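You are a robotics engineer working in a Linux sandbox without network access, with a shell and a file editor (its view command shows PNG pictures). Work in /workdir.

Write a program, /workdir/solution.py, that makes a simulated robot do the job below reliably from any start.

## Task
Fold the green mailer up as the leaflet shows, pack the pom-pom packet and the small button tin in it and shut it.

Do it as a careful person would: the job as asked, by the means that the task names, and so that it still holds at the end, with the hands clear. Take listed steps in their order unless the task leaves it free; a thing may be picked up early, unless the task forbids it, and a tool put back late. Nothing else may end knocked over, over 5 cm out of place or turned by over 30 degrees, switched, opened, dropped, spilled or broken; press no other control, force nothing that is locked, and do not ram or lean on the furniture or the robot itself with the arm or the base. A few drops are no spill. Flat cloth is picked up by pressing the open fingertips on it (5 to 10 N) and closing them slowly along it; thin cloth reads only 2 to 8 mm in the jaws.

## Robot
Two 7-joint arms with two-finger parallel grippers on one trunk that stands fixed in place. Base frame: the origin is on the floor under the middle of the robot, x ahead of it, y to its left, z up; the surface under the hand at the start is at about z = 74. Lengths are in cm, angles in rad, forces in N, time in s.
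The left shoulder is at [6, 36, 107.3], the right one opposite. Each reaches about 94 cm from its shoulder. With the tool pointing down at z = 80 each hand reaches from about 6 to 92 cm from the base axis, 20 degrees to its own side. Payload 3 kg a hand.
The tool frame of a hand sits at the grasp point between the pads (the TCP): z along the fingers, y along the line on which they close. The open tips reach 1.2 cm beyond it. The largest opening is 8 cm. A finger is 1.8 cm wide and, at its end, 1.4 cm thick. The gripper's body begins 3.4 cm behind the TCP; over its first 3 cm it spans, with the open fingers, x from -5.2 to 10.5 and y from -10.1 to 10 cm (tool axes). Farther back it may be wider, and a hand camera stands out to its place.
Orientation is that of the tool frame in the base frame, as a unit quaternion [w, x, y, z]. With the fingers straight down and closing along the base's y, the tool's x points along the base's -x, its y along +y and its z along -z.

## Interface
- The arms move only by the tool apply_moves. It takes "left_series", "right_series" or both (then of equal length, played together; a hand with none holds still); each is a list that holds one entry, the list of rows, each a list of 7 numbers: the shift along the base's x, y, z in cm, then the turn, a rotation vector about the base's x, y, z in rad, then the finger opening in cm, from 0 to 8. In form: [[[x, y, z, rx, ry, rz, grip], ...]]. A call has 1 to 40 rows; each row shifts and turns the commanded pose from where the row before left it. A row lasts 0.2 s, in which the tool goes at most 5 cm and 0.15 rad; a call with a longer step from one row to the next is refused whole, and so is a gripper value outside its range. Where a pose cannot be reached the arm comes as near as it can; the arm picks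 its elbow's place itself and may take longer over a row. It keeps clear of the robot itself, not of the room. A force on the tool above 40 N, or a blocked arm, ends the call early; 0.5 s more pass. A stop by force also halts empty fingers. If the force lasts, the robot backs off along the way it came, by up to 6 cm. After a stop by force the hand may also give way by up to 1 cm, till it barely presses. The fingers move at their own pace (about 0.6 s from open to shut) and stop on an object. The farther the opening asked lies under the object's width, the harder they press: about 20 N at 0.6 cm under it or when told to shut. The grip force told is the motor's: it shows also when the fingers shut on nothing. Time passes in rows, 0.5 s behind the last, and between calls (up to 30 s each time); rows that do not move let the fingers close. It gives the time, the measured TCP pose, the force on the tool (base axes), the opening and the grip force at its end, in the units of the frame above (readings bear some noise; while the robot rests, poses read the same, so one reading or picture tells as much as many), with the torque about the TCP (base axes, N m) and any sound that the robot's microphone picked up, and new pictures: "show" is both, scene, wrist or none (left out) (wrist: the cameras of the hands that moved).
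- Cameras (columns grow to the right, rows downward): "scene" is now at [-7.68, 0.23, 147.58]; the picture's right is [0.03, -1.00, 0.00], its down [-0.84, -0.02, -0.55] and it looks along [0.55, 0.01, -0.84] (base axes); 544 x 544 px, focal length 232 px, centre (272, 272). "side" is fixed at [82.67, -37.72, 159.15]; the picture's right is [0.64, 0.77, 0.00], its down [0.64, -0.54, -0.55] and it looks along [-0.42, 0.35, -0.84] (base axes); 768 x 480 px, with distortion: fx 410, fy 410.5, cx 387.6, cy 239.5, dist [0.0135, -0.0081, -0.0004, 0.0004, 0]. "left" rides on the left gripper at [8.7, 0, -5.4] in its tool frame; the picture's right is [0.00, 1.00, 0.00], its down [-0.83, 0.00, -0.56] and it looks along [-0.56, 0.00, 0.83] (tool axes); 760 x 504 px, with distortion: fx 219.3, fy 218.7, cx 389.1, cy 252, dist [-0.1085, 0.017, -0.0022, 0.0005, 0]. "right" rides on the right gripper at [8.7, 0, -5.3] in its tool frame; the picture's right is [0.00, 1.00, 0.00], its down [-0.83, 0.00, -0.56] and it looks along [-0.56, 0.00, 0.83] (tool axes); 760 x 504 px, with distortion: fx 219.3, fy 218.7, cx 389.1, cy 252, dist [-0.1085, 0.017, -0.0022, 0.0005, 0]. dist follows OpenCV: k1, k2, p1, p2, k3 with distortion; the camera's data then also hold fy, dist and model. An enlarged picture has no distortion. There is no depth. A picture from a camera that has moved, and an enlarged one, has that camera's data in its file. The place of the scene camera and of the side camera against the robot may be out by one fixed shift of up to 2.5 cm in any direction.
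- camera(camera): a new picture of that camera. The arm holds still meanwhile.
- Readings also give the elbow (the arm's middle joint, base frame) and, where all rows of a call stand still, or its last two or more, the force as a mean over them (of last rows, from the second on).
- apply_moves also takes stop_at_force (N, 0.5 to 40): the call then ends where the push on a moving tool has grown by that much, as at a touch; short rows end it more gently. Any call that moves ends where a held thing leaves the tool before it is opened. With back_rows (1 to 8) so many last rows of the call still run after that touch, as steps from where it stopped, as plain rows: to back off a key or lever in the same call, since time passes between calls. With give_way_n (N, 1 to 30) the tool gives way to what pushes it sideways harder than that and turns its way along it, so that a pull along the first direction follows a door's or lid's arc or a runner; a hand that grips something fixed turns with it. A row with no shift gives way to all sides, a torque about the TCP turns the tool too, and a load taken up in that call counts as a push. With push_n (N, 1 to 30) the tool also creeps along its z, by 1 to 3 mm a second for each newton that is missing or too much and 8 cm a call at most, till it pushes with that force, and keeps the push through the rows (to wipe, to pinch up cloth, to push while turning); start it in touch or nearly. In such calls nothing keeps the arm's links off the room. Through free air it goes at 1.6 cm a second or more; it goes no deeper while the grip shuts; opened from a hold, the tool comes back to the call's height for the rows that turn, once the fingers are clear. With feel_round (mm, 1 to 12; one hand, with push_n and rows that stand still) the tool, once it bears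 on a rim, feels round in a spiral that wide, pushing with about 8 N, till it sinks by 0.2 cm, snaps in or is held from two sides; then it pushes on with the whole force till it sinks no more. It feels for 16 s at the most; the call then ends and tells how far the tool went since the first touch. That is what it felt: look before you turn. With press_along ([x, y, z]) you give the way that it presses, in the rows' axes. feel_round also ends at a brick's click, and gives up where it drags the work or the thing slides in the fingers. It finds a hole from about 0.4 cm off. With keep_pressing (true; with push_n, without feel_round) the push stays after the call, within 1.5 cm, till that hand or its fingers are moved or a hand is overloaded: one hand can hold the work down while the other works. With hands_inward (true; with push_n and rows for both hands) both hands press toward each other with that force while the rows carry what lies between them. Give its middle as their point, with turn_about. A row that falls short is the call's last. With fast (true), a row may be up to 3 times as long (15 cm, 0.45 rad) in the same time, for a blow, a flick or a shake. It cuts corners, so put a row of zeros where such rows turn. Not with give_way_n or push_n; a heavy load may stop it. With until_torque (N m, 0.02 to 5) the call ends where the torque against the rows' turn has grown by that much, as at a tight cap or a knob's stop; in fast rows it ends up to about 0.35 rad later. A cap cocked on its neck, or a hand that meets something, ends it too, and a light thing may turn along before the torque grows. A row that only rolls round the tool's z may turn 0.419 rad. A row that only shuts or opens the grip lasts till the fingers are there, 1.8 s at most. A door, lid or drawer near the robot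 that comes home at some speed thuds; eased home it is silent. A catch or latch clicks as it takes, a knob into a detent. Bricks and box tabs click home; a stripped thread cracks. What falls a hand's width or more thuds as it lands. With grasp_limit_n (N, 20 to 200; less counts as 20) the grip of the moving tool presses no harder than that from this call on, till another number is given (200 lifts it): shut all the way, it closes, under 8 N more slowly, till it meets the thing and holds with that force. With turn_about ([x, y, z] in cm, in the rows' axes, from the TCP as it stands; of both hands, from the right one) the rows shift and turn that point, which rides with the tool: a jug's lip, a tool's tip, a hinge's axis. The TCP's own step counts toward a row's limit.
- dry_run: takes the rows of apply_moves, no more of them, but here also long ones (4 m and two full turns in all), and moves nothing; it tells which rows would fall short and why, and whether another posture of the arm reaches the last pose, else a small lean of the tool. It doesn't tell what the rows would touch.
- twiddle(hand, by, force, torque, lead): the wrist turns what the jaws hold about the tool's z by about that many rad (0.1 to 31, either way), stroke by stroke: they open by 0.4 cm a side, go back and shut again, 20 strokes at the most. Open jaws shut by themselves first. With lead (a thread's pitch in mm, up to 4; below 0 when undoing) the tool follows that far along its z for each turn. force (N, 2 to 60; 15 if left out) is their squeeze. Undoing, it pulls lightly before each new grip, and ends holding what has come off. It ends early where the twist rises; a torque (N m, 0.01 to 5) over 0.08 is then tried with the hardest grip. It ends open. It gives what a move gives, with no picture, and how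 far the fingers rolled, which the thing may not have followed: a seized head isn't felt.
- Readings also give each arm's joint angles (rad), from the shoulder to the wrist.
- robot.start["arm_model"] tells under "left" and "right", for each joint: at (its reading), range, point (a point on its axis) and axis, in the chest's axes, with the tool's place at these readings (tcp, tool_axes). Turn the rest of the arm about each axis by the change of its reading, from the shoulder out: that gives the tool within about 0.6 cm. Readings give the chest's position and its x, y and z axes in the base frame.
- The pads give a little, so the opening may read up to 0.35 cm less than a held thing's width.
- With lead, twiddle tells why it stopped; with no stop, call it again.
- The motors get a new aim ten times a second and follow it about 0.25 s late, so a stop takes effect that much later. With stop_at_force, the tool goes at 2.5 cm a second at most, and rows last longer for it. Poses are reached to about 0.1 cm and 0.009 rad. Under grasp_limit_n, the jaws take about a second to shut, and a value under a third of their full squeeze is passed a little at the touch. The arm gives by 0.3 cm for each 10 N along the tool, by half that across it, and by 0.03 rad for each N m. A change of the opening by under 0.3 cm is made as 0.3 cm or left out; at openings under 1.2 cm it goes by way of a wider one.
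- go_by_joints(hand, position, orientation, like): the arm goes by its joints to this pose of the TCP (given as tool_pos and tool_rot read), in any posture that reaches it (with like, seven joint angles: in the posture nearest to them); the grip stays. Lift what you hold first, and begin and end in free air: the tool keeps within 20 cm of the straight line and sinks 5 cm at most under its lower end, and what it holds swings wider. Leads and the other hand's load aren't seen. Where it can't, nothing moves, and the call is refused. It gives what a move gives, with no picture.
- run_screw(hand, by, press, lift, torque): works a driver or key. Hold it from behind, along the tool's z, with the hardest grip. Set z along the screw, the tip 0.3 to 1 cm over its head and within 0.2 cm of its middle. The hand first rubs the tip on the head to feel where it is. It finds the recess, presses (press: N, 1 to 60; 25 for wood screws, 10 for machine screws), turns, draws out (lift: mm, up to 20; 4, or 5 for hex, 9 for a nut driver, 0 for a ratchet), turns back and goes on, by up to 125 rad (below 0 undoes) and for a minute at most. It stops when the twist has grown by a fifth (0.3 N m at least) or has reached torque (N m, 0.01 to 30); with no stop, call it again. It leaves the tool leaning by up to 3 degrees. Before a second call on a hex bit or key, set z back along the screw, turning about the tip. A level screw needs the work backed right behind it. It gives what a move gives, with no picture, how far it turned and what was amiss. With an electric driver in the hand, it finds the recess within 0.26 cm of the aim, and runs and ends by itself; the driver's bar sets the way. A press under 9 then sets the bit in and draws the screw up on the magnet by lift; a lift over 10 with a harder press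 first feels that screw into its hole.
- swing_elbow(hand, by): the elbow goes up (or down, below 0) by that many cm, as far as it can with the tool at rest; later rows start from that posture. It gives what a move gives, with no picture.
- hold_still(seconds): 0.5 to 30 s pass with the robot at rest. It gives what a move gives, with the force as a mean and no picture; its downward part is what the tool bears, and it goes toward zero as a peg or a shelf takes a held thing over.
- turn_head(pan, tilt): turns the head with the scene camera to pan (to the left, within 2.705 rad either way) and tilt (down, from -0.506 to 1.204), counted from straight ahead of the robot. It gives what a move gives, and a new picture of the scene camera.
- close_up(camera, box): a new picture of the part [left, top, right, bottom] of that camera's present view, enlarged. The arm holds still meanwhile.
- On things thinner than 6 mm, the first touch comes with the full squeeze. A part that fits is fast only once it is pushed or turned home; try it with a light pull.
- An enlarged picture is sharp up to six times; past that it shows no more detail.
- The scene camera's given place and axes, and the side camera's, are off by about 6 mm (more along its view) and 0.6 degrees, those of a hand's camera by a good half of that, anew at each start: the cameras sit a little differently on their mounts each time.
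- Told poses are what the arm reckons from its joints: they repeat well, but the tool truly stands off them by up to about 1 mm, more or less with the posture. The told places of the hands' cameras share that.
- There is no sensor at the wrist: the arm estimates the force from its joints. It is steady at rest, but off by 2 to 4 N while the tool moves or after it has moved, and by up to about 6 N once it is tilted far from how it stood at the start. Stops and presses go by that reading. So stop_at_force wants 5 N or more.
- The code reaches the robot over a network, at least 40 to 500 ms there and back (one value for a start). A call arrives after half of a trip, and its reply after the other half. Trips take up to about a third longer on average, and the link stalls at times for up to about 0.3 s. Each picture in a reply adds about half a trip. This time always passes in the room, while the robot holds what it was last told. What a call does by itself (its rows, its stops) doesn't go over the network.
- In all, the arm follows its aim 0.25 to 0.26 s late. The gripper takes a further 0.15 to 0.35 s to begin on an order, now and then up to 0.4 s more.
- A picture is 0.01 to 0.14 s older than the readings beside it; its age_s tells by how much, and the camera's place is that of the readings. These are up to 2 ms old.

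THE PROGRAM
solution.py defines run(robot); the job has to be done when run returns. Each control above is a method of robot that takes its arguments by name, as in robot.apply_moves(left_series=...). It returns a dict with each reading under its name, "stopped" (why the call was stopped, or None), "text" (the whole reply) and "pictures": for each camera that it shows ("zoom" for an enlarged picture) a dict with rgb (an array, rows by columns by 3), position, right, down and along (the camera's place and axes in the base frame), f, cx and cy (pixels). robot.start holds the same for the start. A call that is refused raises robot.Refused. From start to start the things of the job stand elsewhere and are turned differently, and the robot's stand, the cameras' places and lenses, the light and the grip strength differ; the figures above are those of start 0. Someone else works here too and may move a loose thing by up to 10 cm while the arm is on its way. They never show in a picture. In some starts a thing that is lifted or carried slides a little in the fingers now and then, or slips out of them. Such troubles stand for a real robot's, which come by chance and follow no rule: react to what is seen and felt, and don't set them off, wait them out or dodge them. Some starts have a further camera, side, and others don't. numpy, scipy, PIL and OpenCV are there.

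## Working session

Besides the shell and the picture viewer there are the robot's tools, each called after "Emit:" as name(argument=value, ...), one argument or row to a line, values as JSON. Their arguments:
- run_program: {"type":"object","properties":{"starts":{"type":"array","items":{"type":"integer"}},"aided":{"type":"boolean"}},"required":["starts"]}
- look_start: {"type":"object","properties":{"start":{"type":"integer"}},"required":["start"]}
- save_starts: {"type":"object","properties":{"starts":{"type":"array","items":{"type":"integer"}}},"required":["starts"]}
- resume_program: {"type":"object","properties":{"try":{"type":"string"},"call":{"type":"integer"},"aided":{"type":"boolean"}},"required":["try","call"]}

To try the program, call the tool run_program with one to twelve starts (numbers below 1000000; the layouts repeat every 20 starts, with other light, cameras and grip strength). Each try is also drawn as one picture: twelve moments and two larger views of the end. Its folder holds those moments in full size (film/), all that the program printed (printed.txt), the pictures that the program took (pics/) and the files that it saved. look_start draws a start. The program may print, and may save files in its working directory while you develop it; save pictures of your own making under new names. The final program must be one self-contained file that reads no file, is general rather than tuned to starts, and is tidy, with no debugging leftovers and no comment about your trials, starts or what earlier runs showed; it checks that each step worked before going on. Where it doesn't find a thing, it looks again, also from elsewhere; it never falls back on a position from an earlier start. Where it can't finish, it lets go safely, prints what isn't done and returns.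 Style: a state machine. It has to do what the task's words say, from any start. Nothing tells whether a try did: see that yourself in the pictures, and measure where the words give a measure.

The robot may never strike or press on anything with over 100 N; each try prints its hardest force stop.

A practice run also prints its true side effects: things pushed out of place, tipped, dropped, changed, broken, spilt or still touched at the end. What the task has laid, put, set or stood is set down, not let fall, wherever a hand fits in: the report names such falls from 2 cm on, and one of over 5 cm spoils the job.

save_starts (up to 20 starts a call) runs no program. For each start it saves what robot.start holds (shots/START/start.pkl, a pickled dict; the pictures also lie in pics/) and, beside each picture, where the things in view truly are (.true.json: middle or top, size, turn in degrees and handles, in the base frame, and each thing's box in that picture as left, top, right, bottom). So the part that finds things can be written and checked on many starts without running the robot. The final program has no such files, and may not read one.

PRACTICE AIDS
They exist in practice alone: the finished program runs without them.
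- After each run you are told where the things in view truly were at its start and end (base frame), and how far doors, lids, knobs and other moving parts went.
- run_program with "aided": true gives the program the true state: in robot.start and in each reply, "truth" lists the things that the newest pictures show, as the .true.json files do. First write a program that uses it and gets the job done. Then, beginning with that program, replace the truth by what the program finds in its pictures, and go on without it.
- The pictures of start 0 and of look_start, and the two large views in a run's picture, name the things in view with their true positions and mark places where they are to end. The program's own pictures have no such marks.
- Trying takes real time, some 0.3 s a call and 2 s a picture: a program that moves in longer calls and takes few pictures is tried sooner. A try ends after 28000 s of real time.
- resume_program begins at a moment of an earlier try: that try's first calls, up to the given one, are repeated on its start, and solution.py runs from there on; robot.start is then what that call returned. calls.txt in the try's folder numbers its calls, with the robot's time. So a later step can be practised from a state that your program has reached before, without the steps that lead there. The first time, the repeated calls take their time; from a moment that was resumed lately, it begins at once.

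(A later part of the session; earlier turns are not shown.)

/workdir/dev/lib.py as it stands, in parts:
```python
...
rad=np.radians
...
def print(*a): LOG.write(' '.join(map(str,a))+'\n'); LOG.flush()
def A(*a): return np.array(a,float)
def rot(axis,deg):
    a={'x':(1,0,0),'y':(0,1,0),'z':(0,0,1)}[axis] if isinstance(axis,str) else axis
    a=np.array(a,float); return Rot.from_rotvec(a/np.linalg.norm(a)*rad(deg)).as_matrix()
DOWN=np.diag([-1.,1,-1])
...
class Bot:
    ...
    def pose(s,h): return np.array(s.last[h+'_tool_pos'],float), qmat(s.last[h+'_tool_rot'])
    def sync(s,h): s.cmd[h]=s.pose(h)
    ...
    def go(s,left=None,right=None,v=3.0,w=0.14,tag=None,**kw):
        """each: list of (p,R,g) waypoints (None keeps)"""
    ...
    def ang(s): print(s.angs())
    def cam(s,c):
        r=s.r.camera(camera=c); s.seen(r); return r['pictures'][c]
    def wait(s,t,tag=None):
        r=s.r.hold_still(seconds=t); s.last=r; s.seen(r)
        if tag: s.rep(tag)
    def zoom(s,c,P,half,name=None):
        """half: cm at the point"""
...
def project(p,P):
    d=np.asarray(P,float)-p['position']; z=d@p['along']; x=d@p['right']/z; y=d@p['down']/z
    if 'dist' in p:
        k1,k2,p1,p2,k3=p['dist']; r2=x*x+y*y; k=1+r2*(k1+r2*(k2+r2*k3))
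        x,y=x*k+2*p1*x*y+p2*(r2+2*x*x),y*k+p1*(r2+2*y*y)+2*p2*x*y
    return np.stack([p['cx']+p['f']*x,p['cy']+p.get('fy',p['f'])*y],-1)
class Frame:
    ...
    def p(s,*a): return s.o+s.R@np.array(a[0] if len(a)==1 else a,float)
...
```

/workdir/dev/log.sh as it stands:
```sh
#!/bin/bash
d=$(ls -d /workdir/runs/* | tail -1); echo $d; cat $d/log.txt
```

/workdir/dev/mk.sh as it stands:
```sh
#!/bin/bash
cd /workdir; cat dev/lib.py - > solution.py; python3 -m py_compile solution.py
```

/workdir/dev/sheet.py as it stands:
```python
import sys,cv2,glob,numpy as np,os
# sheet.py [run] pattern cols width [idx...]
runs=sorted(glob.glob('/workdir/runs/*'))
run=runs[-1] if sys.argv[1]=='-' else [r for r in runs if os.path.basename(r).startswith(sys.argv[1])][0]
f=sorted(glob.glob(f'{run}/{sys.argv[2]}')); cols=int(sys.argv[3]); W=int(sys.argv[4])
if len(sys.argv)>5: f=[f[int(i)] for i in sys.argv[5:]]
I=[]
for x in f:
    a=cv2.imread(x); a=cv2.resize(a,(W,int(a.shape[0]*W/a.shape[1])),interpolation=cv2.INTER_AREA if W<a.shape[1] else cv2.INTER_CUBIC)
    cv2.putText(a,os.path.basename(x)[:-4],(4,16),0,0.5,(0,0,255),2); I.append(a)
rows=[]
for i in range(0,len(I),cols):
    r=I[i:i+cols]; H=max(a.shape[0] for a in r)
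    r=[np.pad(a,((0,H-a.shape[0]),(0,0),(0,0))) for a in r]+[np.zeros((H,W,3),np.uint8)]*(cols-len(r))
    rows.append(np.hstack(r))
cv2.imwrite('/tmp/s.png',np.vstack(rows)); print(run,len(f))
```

Emit:
resume_program(
  try="013_start5",
  call=39,
  aided=true,
)

```text
start 5: the program ran to its end; ended at 255 s after 31 calls; force stops 0; side effects: kit mailer is still touched; picture: runs/014_start5/film.png
truly, at the start (base frame, cm): green mailer middle [50.7, 2.2, 74.1], turned -99.0 degrees; pom-pom packet middle [71.7, 39.3, 74.9], turned -65.0 degrees; green mailer inside top [51.1, 2.1, 74.3], turned -99.0 degrees; small button tin middle [50.3, -29.6, 74.9], turned 24.0 degrees; green mailer left inner wall middle [53.8, 21.3, 74.1], turned to 0.0 degrees (shut 90.0, open 0.0); green mailer left wall top middle [53.2, 17.9, 74.1], turned to 0.0 degrees (shut 90.0, open 0.0); green mailer left outer wall middle [52.7, 14.5, 74.1], turned to -0.0 degrees (shut 90.0, open 0.0); green mailer left back ear middle [61.1, 12.1, 74.1], turned to 0.0 degrees (shut 90.0, open 0.0); green mailer right inner wall middle [47.5, -17.0, 74.1], turned to 0.0 degrees (shut 90.0, open 0.0); green mailer right wall top middle [48.1, -13.6, 74.1], turned to 0.0 degrees (shut 90.0, open 0.0); green mailer left lid wing middle [69.6, 9.7, 74.1], turned to 0.0 degrees (shut 90.0, open 0.0); green mailer right back ear middle [57.4, -10.6, 74.1], turned to 0.0 degrees (shut 90.0, open 0.0); green mailer right outer wall middle [48.6, -10.2, 74.1], turned to -0.0 degrees (shut 90.0, open 0.0); green mailer left front ear middle [44.0, 14.9, 74.1], turned to -0.0 degrees (shut 90.0, open 0.0); end board middle [60.5, 55.3, 79.1], turned -90.0 degrees; green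 mailer right lid wing middle [66.2, -11.1, 74.1], turned to 0.0 degrees (shut 90.0, open 0.0)
truly, at the end (base frame, cm): green mailer middle [46.6, 1.4, 74.1], turned -87.0 degrees; pom-pom packet middle [71.7, 39.3, 74.9], turned -65.0 degrees; green mailer inside top [47.0, 1.5, 74.3], turned -87.0 degrees; small button tin middle [50.3, -29.6, 74.9], turned 24.0 degrees; green mailer front wall middle [40.4, 1.1, 77.2], turned to 79.3 degrees (shut 90.0, open 0.0); green mailer back wall middle [55.4, 1.9, 74.2], turned to 0.1 degrees (shut 90.0, open 0.0); green mailer right front ear middle [40.8, -10.4, 77.1], turned to -6.7 degrees (shut 90.0, open 0.0); green mailer left back ear middle [54.6, 13.4, 74.2], turned to 0.1 degrees (shut 90.0, open 0.0); green mailer left outer wall middle [45.9, 13.9, 74.2], turned to 0.1 degrees (shut 90.0, open 0.0); green mailer right outer wall middle [47.3, -11.0, 74.2], turned to 0.1 degrees (shut 90.0, open 0.0); green mailer left wall top middle [45.7, 17.4, 74.2], turned to -0.1 degrees (shut 90.0, open 0.0); green mailer left front ear middle [39.5, 12.5, 77.1], turned to -6.7 degrees (shut 90.0, open 0.0); green mailer lid middle [64.0, 2.4, 74.2], turned to -0.1 degrees (shut 90.0, open 0.0); green mailer right wall top middle [47.5, -14.5, 74.2], turned to -0.1 degrees (shut 90.0, open 0.0); green mailer left lid wing middle [63.5, 12.9, 74.2], turned to 0.0 degrees (shut 90.0, open 0.0); green mailer left inner wall middle [45.5, 20.8, 74.2], turned to -0.0 degrees (shut 90.0, open 0.0)
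truly, parts that move: green mailer left inner wall turns from 90 (shut) to 0 (open) degrees: 0 at the start, 0 to 0 on the way, -0 at the end; green mailer left wall top turns from 90 (shut) to 0 (open) degrees: 0 at the start, -0.1 to 0 on the way, -0.1 at the end; green mailer left outer wall turns from 90 (shut) to 0 (open) degrees: -0 at the start, -0 to 1.3 on the way, 0.1 at the end; green mailer left back ear turns from 90 (shut) to 0 (open) degrees: 0 at the start, 0 to 0.1 on the way, 0.1 at the end; green mailer right inner wall turns from 90 (shut) to 0 (open) degrees: 0 at the start, 0 to 0 on the way, 0 at the end; green mailer right wall top turns from 90 (shut) to 0 (open) degrees: 0 at the start, -0.1 to 0 on the way, -0.1 at the end; green mailer left lid wing turns from 90 (shut) to 0 (open) degrees: 0 at the start, 0 to 0.1 on the way, 0 at the end; green mailer right back ear turns from 90 (shut) to 0 (open) degrees: 0 at the start, 0 to 0 on the way, 0 at the end
```

```bash
cd /workdir; dev/log.sh
```

```text
/workdir/runs/014_start5
[a] t=96 |l ERR=[-0.27  0.02 -0.43] 1d F=1,0,-2 |r F=2,-1,-1 || [46.3, 1.5, 74.2] -87 0 front=20
[hold] t=99 |l ERR=[-0.25  0.05  0.48] 0d F=-8,5,24 || [46.3, 1.5, 74.1] -87 0 front=20
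[fold65] t=106 |r F=-3,-1,-4 || [46.6, 1.5, 74.2] -87 1 back=1 front=62
[rel10] t=109 |r F=-0,0,-3 || [46.6, 1.5, 74.1] -87 0 front=29
|| [46.6, 1.5, 74.1] -87 0 front=29
[fold90] t=118 |r F=-3,0,-2 || [46.6, 1.5, 74.1] -87 0 front=86
[rel20] t=123 |r F=0,-0,-1 || [46.6, 1.5, 74.1] -87 0 front=45
|| [46.6, 1.5, 74.1] -87 0 front=45
[fold90] t=131 |r F=-4,-1,-2 || [46.6, 1.5, 74.1] -87 0 front=86
[rel20] t=135 |r F=0,-2,-1 || [46.6, 1.5, 74.1] -87 0 front=47
|| [46.6, 1.5, 74.1] -87 0 front=47
[fold105] t=144 |r F=-5,1,-1 || [46.6, 1.5, 74.1] -87 0 front=108
[rel35] t=149 |r F=2,-1,-2 || [46.6, 1.5, 74.1] -87 0 front=55
|| [46.6, 1.5, 74.1] -87 0 front=55
[fold120] t=157 |r F=-3,-0,-0 || [46.6, 1.5, 74.1] -87 0 front=121
[rel50] t=162 |r F=0,-0,-2 || [46.6, 1.5, 74.1] -87 0 front=63
|| [46.6, 1.5, 74.1] -87 0 front=63
[fold135] t=171 |r F=-3,-0,0 || [46.6, 1.4, 74.1] -87 0 front=134
[rel65] t=176 |r F=2,-1,-1 || [46.6, 1.4, 74.1] -87 0 front=73
|| [46.6, 1.4, 74.1] -87 0 front=73
[fold150] t=184 |r ERR=[-0.27  0.02  0.26] 0d F=-8,-4,6 || [46.6, 1.4, 74.1] -87 0 front=144 Lfe=-17 Rfe=-17
[rel80] t=189 |r F=1,0,-2 || [46.6, 1.4, 74.1] -87 0 front=79 Lfe=-7 Rfe=-7
|| [46.6, 1.4, 74.1] -87 0 front=79 Lfe=-7 Rfe=-7
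[w] t=224 |l ERR=[ 0.1  -0.04  0.48] 0d F=1,1,21 |r F=1,-0,-1 || [46.6, 1.4, 74.1] -87 0 front=79 Lfe=-7 Rfe=-7
[w] t=255 |l ERR=[ 0.1  -0.04  0.48] 0d F=1,1,21 |r F=1,-0,-1 || [46.6, 1.4, 74.1] -87 0 front=79 Lfe=-7 Rfe=-7
```

```bash
cd /workdir
dev/mk.sh <<'E'
def run(robot):
    b=Bot(robot); b.watch=('front',)
    b.go(left=(b.cmd['left'][0]+A(0,0,2),None),v=1); b.sync('left')
    M=Frame(46.3,1.5,3); RH=rot('y',35)@DOWN
    R,tip=rot('y',-20)@DOWN,(-0.9,0,1.2)
    b.go(right=[M.at((-9,-4,8),R,tip=tip),M.at((-14,-4,8),R,tip=tip)],left=M.at((4,3,2),RH),tag='a')
    b.go(left=M.at((3.5,4,1.2),RH,g=8),v=1)
    b.go(left=M.at((3.5,4,0.35),RH),v=0.2,tag='hold')
    def at(a,r=5.0,off=0.15): return M.at((-5.55-r*np.cos(rad(a))-off*np.sin(rad(a)),-5,0.15+r*np.sin(rad(a))-off*np.cos(rad(a))),R,tip=tip if a<105 else (0.9,0,1.2) if a>155 else (-0.9,0,1.2))
    b.go(right=[M.at((-14,-5,1),R,tip=tip),at(8)],v=1)
    a0=10
    for a,t in ((110,0),(110,30),(110,0),(110,0)):
        b.go(right=[at(x) for x in range(a0,a+1,5)],v=0.8,tag=f'fold{a}')
        if t: b.wait(t)
        a0=max(10,a-70)
        b.go(right=[at(x) for x in range(a,a0-1,-5)],v=0.8,tag=f'rel{a0}')
    b.go(right=[at(x) for x in range(a0,121,5)],v=0.8,tag=f'fold')
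    b.go(left=[M.at((3.5,4,2),RH),M.at((8,10,10),RH)],tag='away')
    for a in (135,150,160,170):
        b.go(right=[at(a)],v=0.4,tag=f'fold{a}')
    b.zoom('scene',M.p(-4,0,1),15)
    b.go(right=[at(x) for x in range(170,60,-10)],v=0.8,tag=f'rel')
    b.go(right=M.at((-12,-10,12),R,tip=tip),tag='up')
    b.cam('side'); b.ang()
E
```

```text
(no output)
```

Emit:
resume_program(
  try="013_start5",
  call=39,
  aided=true,
)

```text
start 5: the program ran to its end; ended at 191 s after 25 calls; force stops 0; side effects: none; picture: runs/015_start5/film.png
truly, at the start (base frame, cm): green mailer middle [50.7, 2.2, 74.1], turned -99.0 degrees; pom-pom packet middle [71.7, 39.3, 74.9], turned -65.0 degrees; green mailer inside top [51.1, 2.1, 74.3], turned -99.0 degrees; small button tin middle [50.3, -29.6, 74.9], turned 24.0 degrees; green mailer left inner wall middle [53.8, 21.3, 74.1], turned to 0.0 degrees (shut 90.0, open 0.0); green mailer left wall top middle [53.2, 17.9, 74.1], turned to 0.0 degrees (shut 90.0, open 0.0); green mailer left outer wall middle [52.7, 14.5, 74.1], turned to -0.0 degrees (shut 90.0, open 0.0); green mailer left back ear middle [61.1, 12.1, 74.1], turned to 0.0 degrees (shut 90.0, open 0.0); green mailer right inner wall middle [47.5, -17.0, 74.1], turned to 0.0 degrees (shut 90.0, open 0.0); green mailer right wall top middle [48.1, -13.6, 74.1], turned to 0.0 degrees (shut 90.0, open 0.0); green mailer left lid wing middle [69.6, 9.7, 74.1], turned to 0.0 degrees (shut 90.0, open 0.0); green mailer right back ear middle [57.4, -10.6, 74.1], turned to 0.0 degrees (shut 90.0, open 0.0); green mailer right outer wall middle [48.6, -10.2, 74.1], turned to -0.0 degrees (shut 90.0, open 0.0); green mailer left front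 ear middle [44.0, 14.9, 74.1], turned to -0.0 degrees (shut 90.0, open 0.0); end board middle [60.5, 55.3, 79.1], turned -90.0 degrees; green mailer right lid wing middle [66.2, -11.1, 74.1], turned to 0.0 degrees (shut 90.0, open 0.0)
truly, at the end (base frame, cm): green mailer middle [55.8, 2.7, 74.2], turned -80.0 degrees; pom-pom packet middle [71.7, 39.3, 74.9], turned -65.0 degrees; green mailer inside top [56.2, 2.7, 74.3], turned -80.0 degrees; small button tin middle [50.3, -29.6, 74.9], turned 24.0 degrees; green mailer left outer wall middle [53.6, 15.0, 74.2], turned to 0.0 degrees (shut 90.0, open 0.0); green mailer left front ear middle [46.4, 12.7, 76.5], turned to -0.0 degrees (shut 90.0, open 0.0); green mailer left wall top middle [53.0, 18.4, 74.2], turned to -0.0 degrees (shut 90.0, open 0.0); green mailer left back ear middle [62.3, 15.5, 74.2], turned to 0.1 degrees (shut 90.0, open 0.0); green mailer left inner wall middle [52.4, 21.8, 74.2], turned to 0.0 degrees (shut 90.0, open 0.0); green mailer front wall middle [48.3, 1.4, 76.6], turned to 51.5 degrees (shut 90.0, open 0.0); green mailer back wall middle [64.5, 4.2, 74.2], turned to -0.0 degrees (shut 90.0, open 0.0); green mailer right front ear middle [50.3, -10.0, 76.5], turned to -0.0 degrees (shut 90.0, open 0.0); green mailer left lid wing middle [71.2, 16.0, 74.2], turned to 0.1 degrees (shut 90.0, open 0.0); green mailer lid middle [73.0, 5.7, 74.2], turned to -0.0 degrees (shut 90.0, open 0.0); green mailer right outer wall middle [57.9, -9.7, 74.2], turned to 0.0 degrees (shut 90.0, open 0.0); green mailer right back ear middle [66.3, -7.2, 74.2], turned to 0.2 degrees (shut 90.0, open 0.0)
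truly, parts that move: green mailer left inner wall turns from 90 (shut) to 0 (open) degrees: 0 at the start, 0 to 0 on the way, 0 at the end; green mailer left wall top turns from 90 (shut) to 0 (open) degrees: 0 at the start, 0 to 0 on the way, -0 at the end; green mailer left outer wall turns from 90 (shut) to 0 (open) degrees: -0 at the start, -0 to 0.7 on the way, 0 at the end; green mailer left back ear turns from 90 (shut) to 0 (open) degrees: 0 at the start, 0 to 0.1 on the way, 0.1 at the end; green mailer right inner wall turns from 90 (shut) to 0 (open) degrees: 0 at the start, 0 to 0 on the way, 0 at the end; green mailer right wall top turns from 90 (shut) to 0 (open) degrees: 0 at the start, 0 to 0 on the way, -0 at the end; green mailer left lid wing turns from 90 (shut) to 0 (open) degrees: 0 at the start, 0 to 0.1 on the way, 0.1 at the end; green mailer right back ear turns from 90 (shut) to 0 (open) degrees: 0 at the start, 0 to 0.2 on the way, 0.2 at the end
```

```bash
cd /workdir; dev/log.sh; tail -2 runs/015*/calls.txt
```

```text
/workdir/runs/015_start5
[a] t=97 |l F=1,-0,-2 |r F=1,-2,-1 || [46.2, 1.6, 74.1] -87 0 front=20
[hold] t=100 |l ERR=[0.03 0.01 0.5 ] 0d F=-4,3,14 || [46.2, 1.5, 74.1] -87 0 front=20
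[fold110] t=109 |r F=-2,-1,-1 || [46.7, 1.5, 74.1] -86 0 front=106
[rel40] t=113 |r F=0,0,-1 || [46.7, 1.5, 74.1] -86 0 front=53
[fold110] t=117 |r F=-4,0,-1 || [46.7, 1.5, 74.1] -86 0 front=106
[rel40] t=152 |r F=-0,-0,0 || [46.7, 1.5, 74.1] -86 0 front=62
[fold110] t=156 |r F=-3,-0,0 || [46.7, 1.5, 74.1] -86 0 front=106
[rel40] t=160 |r F=1,-1,-2 || [46.7, 1.5, 74.1] -86 0 front=62
[fold110] t=164 |r F=-3,-1,-1 || [46.7, 1.5, 74.1] -86 0 front=106
[rel40] t=168 |r F=-0,-0,-2 || [46.7, 1.5, 74.1] -86 0 front=62
[fold] t=172 |r F=-3,0,-0 || [46.7, 1.5, 74.1] -86 0 front=116
[away] t=174 |l F=2,0,-0 || [50.4, 2.0, 74.2] -83 0 front=69
[fold135] t=176 |r F=2,0,-1 || [52.4, 2.2, 74.1] -82 0 front=58
[fold150] t=177 |r F=0,0,-0 || [52.9, 2.2, 74.2] -82 0 front=59
[fold160] t=180 |r F=-2,-0,0 || [55.0, 2.5, 74.2] -80 0 front=58
[fold170] t=181 |r F=0,0,0 || [55.8, 2.7, 74.2] -80 0 front=52
[rel] t=188 |r F=2,1,-2 || [55.8, 2.7, 74.2] -80 0 front=52
[up] t=190 |r F=-1,-0,-1 || [55.8, 2.7, 74.2] -80 0 front=52
|| [55.8, 2.7, 74.2] -80 0 front=52
63 189.8 s apply_moves
64 190.3 s camera
```

```bash
cd /workdir; ls; cat dev/lib.py; cat dev/mk.sh dev/log.sh dev/sheet.py
```

```text
__pycache__
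dev
pics
runs
shots
solution.py
start0
import numpy as np, cv2, json, time
from scipy.spatial.transform import Rotation as Rot
np.set_printoptions(precision=2, suppress=True, linewidth=160)
HANDS=('left','right')
rad=np.radians
LOG=open('log.txt' if __name__!='lib' else '/dev/stdout','w')
def print(*a): LOG.write(' '.join(map(str,a))+'\n'); LOG.flush()
def A(*a): return np.array(a,float)
def rot(axis,deg):
    a={'x':(1,0,0),'y':(0,1,0),'z':(0,0,1)}[axis] if isinstance(axis,str) else axis
    a=np.array(a,float); return Rot.from_rotvec(a/np.linalg.norm(a)*rad(deg)).as_matrix()
DOWN=np.diag([-1.,1,-1])
def qmat(q): return Rot.from_quat([q[1],q[2],q[3],q[0]]).as_matrix()
def rvec(R): return Rot.from_matrix(R).as_rotvec()
SHORT={'left lid wing':'Lw','right lid wing':'Rw','tuck flap':'tuck','lid':'lid','back wall':'back','front wall':'front','left back ear':'Lbe','right back ear':'Rbe','left front ear':'Lfe','right front ear':'Rfe','left outer wall':'Lo','right outer wall':'Ro','left wall top':'Lt','right wall top':'Rt','left inner wall':'Li','right inner wall':'Ri'}
class Bot:
    def __init__(s,robot):
        s.r=robot; s.last=robot.start; s.cmd={}; s.grip={}; s.T={}; s.seen(robot.start)
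        for h in HANDS: s.sync(h); s.grip[h]=float(np.clip(round(s.last[h+'_opening'],1),0,8))
    def seen(s,r):
        s.fresh={}
        for t in r.get('truth') or []: s.T[t['name']]=t; s.fresh[t['name']]=t
    def pose(s,h): return np.array(s.last[h+'_tool_pos'],float), qmat(s.last[h+'_tool_rot'])
    def sync(s,h): s.cmd[h]=s.pose(h)
    def force(s,h): return np.array(s.last[h+'_contact_force'])
    def plan(s,h,w,v,wv):
        p,R=s.cmd[h]; g=s.grip[h]; out=[]
        return out
    def go(s,left=None,right=None,v=3.0,w=0.14,tag=None,**kw):
        """each: list of (p,R,g) waypoints (None keeps)"""
        W={h:(x if isinstance(x,list) else [x]) for h,x in (('left',left),('right',right)) if x is not None}
        n=max(len(x) for x in W.values())
        cur={h:(s.cmd[h][0],s.cmd[h][1],s.grip[h]) for h in W}
        rows={h:[] for h in W}; poses={h:[] for h in W}
        for i in range(n):
            tg={}; k=1
            for h in W:
                x=W[h][min(i,len(W[h])-1)]; x=tuple(x)+(None,)*(3-len(x))
                tg[h]=tuple(c if a is None else a for a,c in zip(x,cur[h]))
                k=max(k,int(np.ceil(np.linalg.norm(tg[h][0]-cur[h][0])/v-1e-6)),int(np.ceil(np.linalg.norm(rvec(tg[h][1]@cur[h][1].T))/w-1e-6)))
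            for h in W:
                dp=(tg[h][0]-cur[h][0])/k; dr=rvec(tg[h][1]@cur[h][1].T)/k
                for j in range(k):
                    rows[h].append([*map(float,dp),*map(float,dr),float(tg[h][2])])
                    poses[h].append((cur[h][0]+dp*(j+1),Rot.from_rotvec(dr*(j+1)).as_matrix()@cur[h][1],tg[h][2]))
                cur[h]=tg[h]
        N=len(next(iter(rows.values())))
        for a in range(0,N,40):
            r=s.r.apply_moves(**{h+'_series':[rows[h][a:a+40]] for h in W},**kw); s.last=r; s.seen(r)
            for h in W:
                p,R,g=poses[h][min(a+40,N)-1]; s.cmd[h]=(p,R); s.grip[h]=g
            ex=[l for l in r['text'].split('\n') if not l.startswith(('time_s','left_','right_','chest','head','left joints','right joints'))]
            if ex and not r['stopped']: print('  NOTE',tag,' / '.join(ex)[:300])
            for h in W:
                if h+' hand out of reach' in r['text']: s.sync(h)
            if r['stopped']:
                print('  STOP',tag,r['stopped'][:200])
                for h in (HANDS if 'limit' in r['stopped'] else W): s.sync(h)
                break
        if tag is not None: s.rep(tag,W)
        return r
    def rep(s,tag,hs=HANDS):
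        o=f"[{tag}] t={s.last['time_s']:.0f}"
        for h in hs:
            p,R=s.pose(h); e=np.degrees(np.linalg.norm(rvec(R@s.cmd[h][1].T)))
            d=p-s.cmd[h][0]; o+=f" |{h[0]} "+(f"ERR={d} {e:.0f}d " if np.linalg.norm(d)>0.25 or e>1.5 else "")+"F=%.0f,%.0f,%.0f"%tuple(s.force(h))+(f" g={s.last[h+'_opening']}" if abs(s.last[h+'_opening']-s.grip[h])>0.12 else "")
        snd=[l for l in s.last['text'].split('\n') if 'sound' in l.lower() or 'hear' in l.lower()]
        print(o,*snd,s.angs())
    def angs(s):
        m=s.fresh.get('green mailer'); o=f"|| {m['centre']} {m['yaw']:.0f} {m['tilt']} " if m else '|| '
        return o+' '.join(f"{k}={s.fresh['green mailer '+n]['now']:.0f}" for n,k in SHORT.items() if 'green mailer '+n in s.fresh and (abs(s.fresh['green mailer '+n]['now'])>0.7 or k in s.watch))
    watch=()
    def ang(s): print(s.angs())
    def cam(s,c):
        r=s.r.camera(camera=c); s.seen(r); return r['pictures'][c]
    def wait(s,t,tag=None):
        r=s.r.hold_still(seconds=t); s.last=r; s.seen(r)
        if tag: s.rep(tag)
    def zoom(s,c,P,half,name=None):
        """half: cm at the point"""
        if not hasattr(s,'cams'): s.cams={}
        if c in('left','right') or c not in s.cams: s.cams[c]=s.cam(c)
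        p=s.cams[c]; u,v=project(p,np.array([P]))[0]; h=half*p['f']/((np.array(P)-p['position'])@p['along'])
        H,W=p['rgb'].shape[:2]; hx=h*W/H
        u=np.clip(u,hx,W-hx); v=np.clip(v,h,H-h)
        r=s.r.close_up(camera=c,box=[int(u-hx),int(v-h),int(u+hx),int(v+h)]); s.seen(r)
        return r['pictures']['zoom']
def project(p,P):
    d=np.asarray(P,float)-p['position']; z=d@p['along']; x=d@p['right']/z; y=d@p['down']/z
    if 'dist' in p:
        k1,k2,p1,p2,k3=p['dist']; r2=x*x+y*y; k=1+r2*(k1+r2*(k2+r2*k3))
        x,y=x*k+2*p1*x*y+p2*(r2+2*x*x),y*k+p1*(r2+2*y*y)+2*p2*x*y
    return np.stack([p['cx']+p['f']*x,p['cy']+p.get('fy',p['f'])*y],-1)
class Frame:
    def __init__(s,x,y,deg,z=74.0): s.o=A(x,y,z); s.R=rot('z',deg); s.deg=deg
    def p(s,*a): return s.o+s.R@np.array(a[0] if len(a)==1 else a,float)
    def loc(s,p): return s.R.T@(np.array(p)-s.o)
    def at(s,pt,R,tip=(0,0,1.2),g=None):
        """pose that puts the tool point tip at pt (frame coords), R in frame coords"""
        R=s.R@R; return (s.p(pt)-R@np.array(tip,float),R,g)
def truth_frame(b):
    m=b.T['green mailer']; P=[];Q=[]
    return Frame(m['centre'][0],m['centre'][1],m['yaw']+90)

def unproject(p,uv,z):
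    uv=np.atleast_2d(np.array(uv,float)); x=(uv[:,0]-p['cx'])/p['f']; y=(uv[:,1]-p['cy'])/p.get('fy',p['f'])
    if 'dist' in p:
        q=cv2.undistortPointsIter(np.stack([x,y],-1)[:,None],np.eye(3),np.array(p['dist'],float),None,None,(3,40,1e-7))[:,0]; x,y=q.T
    d=p['along']+x[:,None]*p['right']+y[:,None]*p['down']
    return p['position']+d*((z-p['position'][2])/d[:,2])[:,None]
def loadpic(f):
    p={k:(np.array(v) if isinstance(v,list) else v) for k,v in json.load(open(f[:-3]+'json')).items()}; p['rgb']=cv2.imread(f)[...,::-1].copy(); return p
#!/bin/bash
cd /workdir; cat dev/lib.py - > solution.py; python3 -m py_compile solution.py
#!/bin/bash
d=$(ls -d /workdir/runs/* | tail -1); echo $d; cat $d/log.txt
import sys,cv2,glob,numpy as np,os
# sheet.py [run] pattern cols width [idx...]
runs=sorted(glob.glob('/workdir/runs/*'))
run=runs[-1] if sys.argv[1]=='-' else [r for r in runs if os.path.basename(r).startswith(sys.argv[1])][0]
f=sorted(glob.glob(f'{run}/{sys.argv[2]}')); cols=int(sys.argv[3]); W=int(sys.argv[4])
if len(sys.argv)>5: f=[f[int(i)] for i in sys.argv[5:]]
I=[]
for x in f:
    a=cv2.imread(x); a=cv2.resize(a,(W,int(a.shape[0]*W/a.shape[1])),interpolation=cv2.INTER_AREA if W<a.shape[1] else cv2.INTER_CUBIC)
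    cv2.putText(a,os.path.basename(x)[:-4],(4,16),0,0.5,(0,0,255),2); I.append(a)
rows=[]
for i in range(0,len(I),cols):
    r=I[i:i+cols]; H=max(a.shape[0] for a in r)
    r=[np.pad(a,((0,H-a.shape[0]),(0,0),(0,0))) for a in r]+[np.zeros((H,W,3),np.uint8)]*(cols-len(r))
    rows.append(np.hstack(r))
cv2.imwrite('/tmp/s.png',np.vstack(rows)); print(run,len(f))
```

View /workdir/start0/pics/000_scene.png

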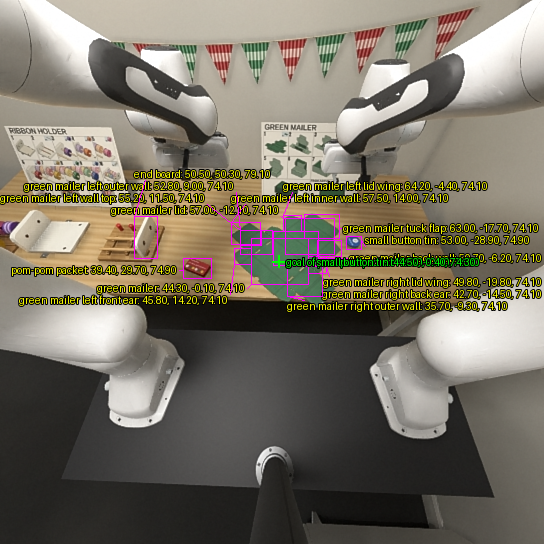

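```bash
cd /workdir; ls runs; ls runs/002*/pics runs/001*/pics 2>/dev/null | head -40; ls dev pics; cat shots/0/pics/000_scene.true.json | head -80
```

```text
002_start17
003_start17
004_start17
005_start17
006_start17
007_start17
008_start17
009_start17
010_start17
011_start17
012_start17
013_start5
014_start5
015_start5
runs/002_start17/pics:
000_left.json
000_left.png
000_right.json
000_right.png
000_scene.json
000_scene.png
000_side.json
000_side.png
001_left.json
001_left.png
001_right.json
001_right.png
001_scene.json
001_scene.png
002_scene.json
002_scene.png
003_zoom.json
003_zoom.png
004_zoom.json
004_zoom.png
005_zoom.json
005_zoom.png
006_zoom.json
006_zoom.png
007_zoom.json
007_zoom.png
008_zoom.json
008_zoom.png
009_zoom.json
009_zoom.png
010_zoom.json
010_zoom.png
011_zoom.json
011_zoom.png
dev:
geo.py
lib.py
log.sh
mk.sh
sheet.py

pics:
{"time_s": 0.0, "things": [{"name": "green mailer", "centre": [44.3, -0.1, 74.1], "size": [18.6, 11.3, 0.3], "yaw": -133.0, "tilt": 0, "foot_top_z": [74.0, 74.3], "box": [251, 238, 308, 284]}, {"name": "pom-pom packet", "centre": [39.4, 29.7, 74.9], "size": [8.5, 4.8, 1.9], "yaw": -112.0, "tilt": 0, "foot_top_z": [74.0, 75.9], "box": [183, 258, 211, 278]}, {"name": "green mailer inside", "top": [44.5, -0.4, 74.3], "size": [14.2, 8.6], "yaw": -133.0}, {"name": "small button tin", "centre": [53.0, -28.9, 74.9], "size": [5.3, 5.3, 1.9], "yaw": 17.0, "tilt": 0, "foot_top_z": [74.0, 75.9], "box": [346, 236, 361, 249]}, {"name": "green mailer right lid wing", "centre": [49.8, -19.8, 74.1], "handles": [[49.1, -22.2, 74.1]], "moves": "turns", "axis": [-0.73, 0.68, 0.0], "pivot": [51.2, -18.0, 74.1], "now": 0.0, "shut_open": [90.0, 0.0], "box": [317, 240, 341, 256]}, {"name": "green mailer tuck flap", "centre": [63.0, -17.7, 74.1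], "handles": [[64.5, -19.1, 74.1]], "moves": "turns", "axis": [-0.68, -0.73, 0.0], "pivot": [61.0, -15.8, 74.1], "now": -0.0, "shut_open": [90.0, 0.0], "box": [304, 214, 339, 238]}, {"name": "green mailer lid", "centre": [57.0, -12.1, 74.1], "moves": "turns", "axis": [-0.68, -0.73, 0.0], "pivot": [53.0, -8.3, 74.1], "now": -0.0, "shut_open": [90.0, 0.0], "box": [285, 218, 334, 254]}, {"name": "green mailer right back ear", "centre": [42.7, -14.5, 74.1], "handles": [[41.1, -15.6, 74.1]], "moves": "turns", "axis": [-0.73, 0.68, 0.0], "pivot": [44.6, -12.8, 74.1], "now": 0.0, "shut_open": [90.0, 0.0], "box": [308, 256, 326, 273]}, {"name": "green mailer left inner wall", "centre": [57.5, 14.0, 74.1], "handles": [[59.1, 15.7, 74.1]], "moves": "turns", "axis": [0.73, -0.68, 0.0], "pivot": [55.4, 11.7, 74.1], "now": 0.0, "shut_open": [90.0, 0.0], "box": [231, 222, 260, 244]}, {"name": "green mailer back wall", "centre": [50.7, -6.2, 74.1], "moves": "turns", "axis": [-0.68, -0.73, 0.0], "pivot": [48.4, -4.0, 74.1], "now": -0.0, "shut_open": [90.0, 0.0], "box": [273, 231, 318, 265]}, {"name": "green mailer left wall top", "centre": [55.2, 11.5, 74.1], "moves": "turns", "axis": [0.73, -0.68, 0.0], "pivot": [54.9, 11.2, 74.1], "now": 0.0, "shut_open": [90.0, 0.0], "box": [240, 230, 261, 245]}, {"name": "green mailer left front ear", "centre": [45.8, 14.2, 74.1], "handles": [[47.4, 15.3, 74.1]], "moves": "turns", "axis": [0.73, -0.68, 0.0], "pivot": [43.9, 12.5, 74.1], "now": -0.0, "shut_open": [90.0, 0.0], "box": [234, 248, 251, 264]}, {"name": "green mailer left lid wing", "centre": [64.2, -4.4, 74.1], "handles": [[66.6, -3.6, 74.1]], "moves": "turns", "axis": [0.73, -0.68, 0.0], "pivot": [62.5, -6.0, 74.1], "now": 0.0, "shut_open": [90.0, 0.0], "box": [283, 215, 301, 231]}, {"name":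 "green mailer left outer wall", "centre": [52.8, 9.0, 74.1], "moves": "turns", "axis": [0.73, -0.68, 0.0], "pivot": [50.6, 6.7, 74.1], "now": -0.0, "shut_open": [90.0, 0.0], "box": [240, 230, 272, 254]}, {"name": "end board", "centre": [50.5, 50.3, 79.1], "size": [1.2, 15.6, 7.2], "yaw": -90.0, "tilt": 0, "foot_top_z": [75.5, 82.7], "box": [134, 216, 157, 258]}, {"name": "green mailer right outer wall", "centre": [35.7, -9.3, 74.1], "moves": "turns", "axis": [-0.73, 0.68, 0.0], "pivot": [37.9, -7.0, 74.1], "now": -0.0, "shut_open": [90.0, 0.0], "box": [287, 266, 322, 296]}]}
```

```bash
cd /workdir; python3 dev/sheet.py 002 'pics/*zoom.png' 3 500
```

```text
/workdir/runs/002_start17 9
```

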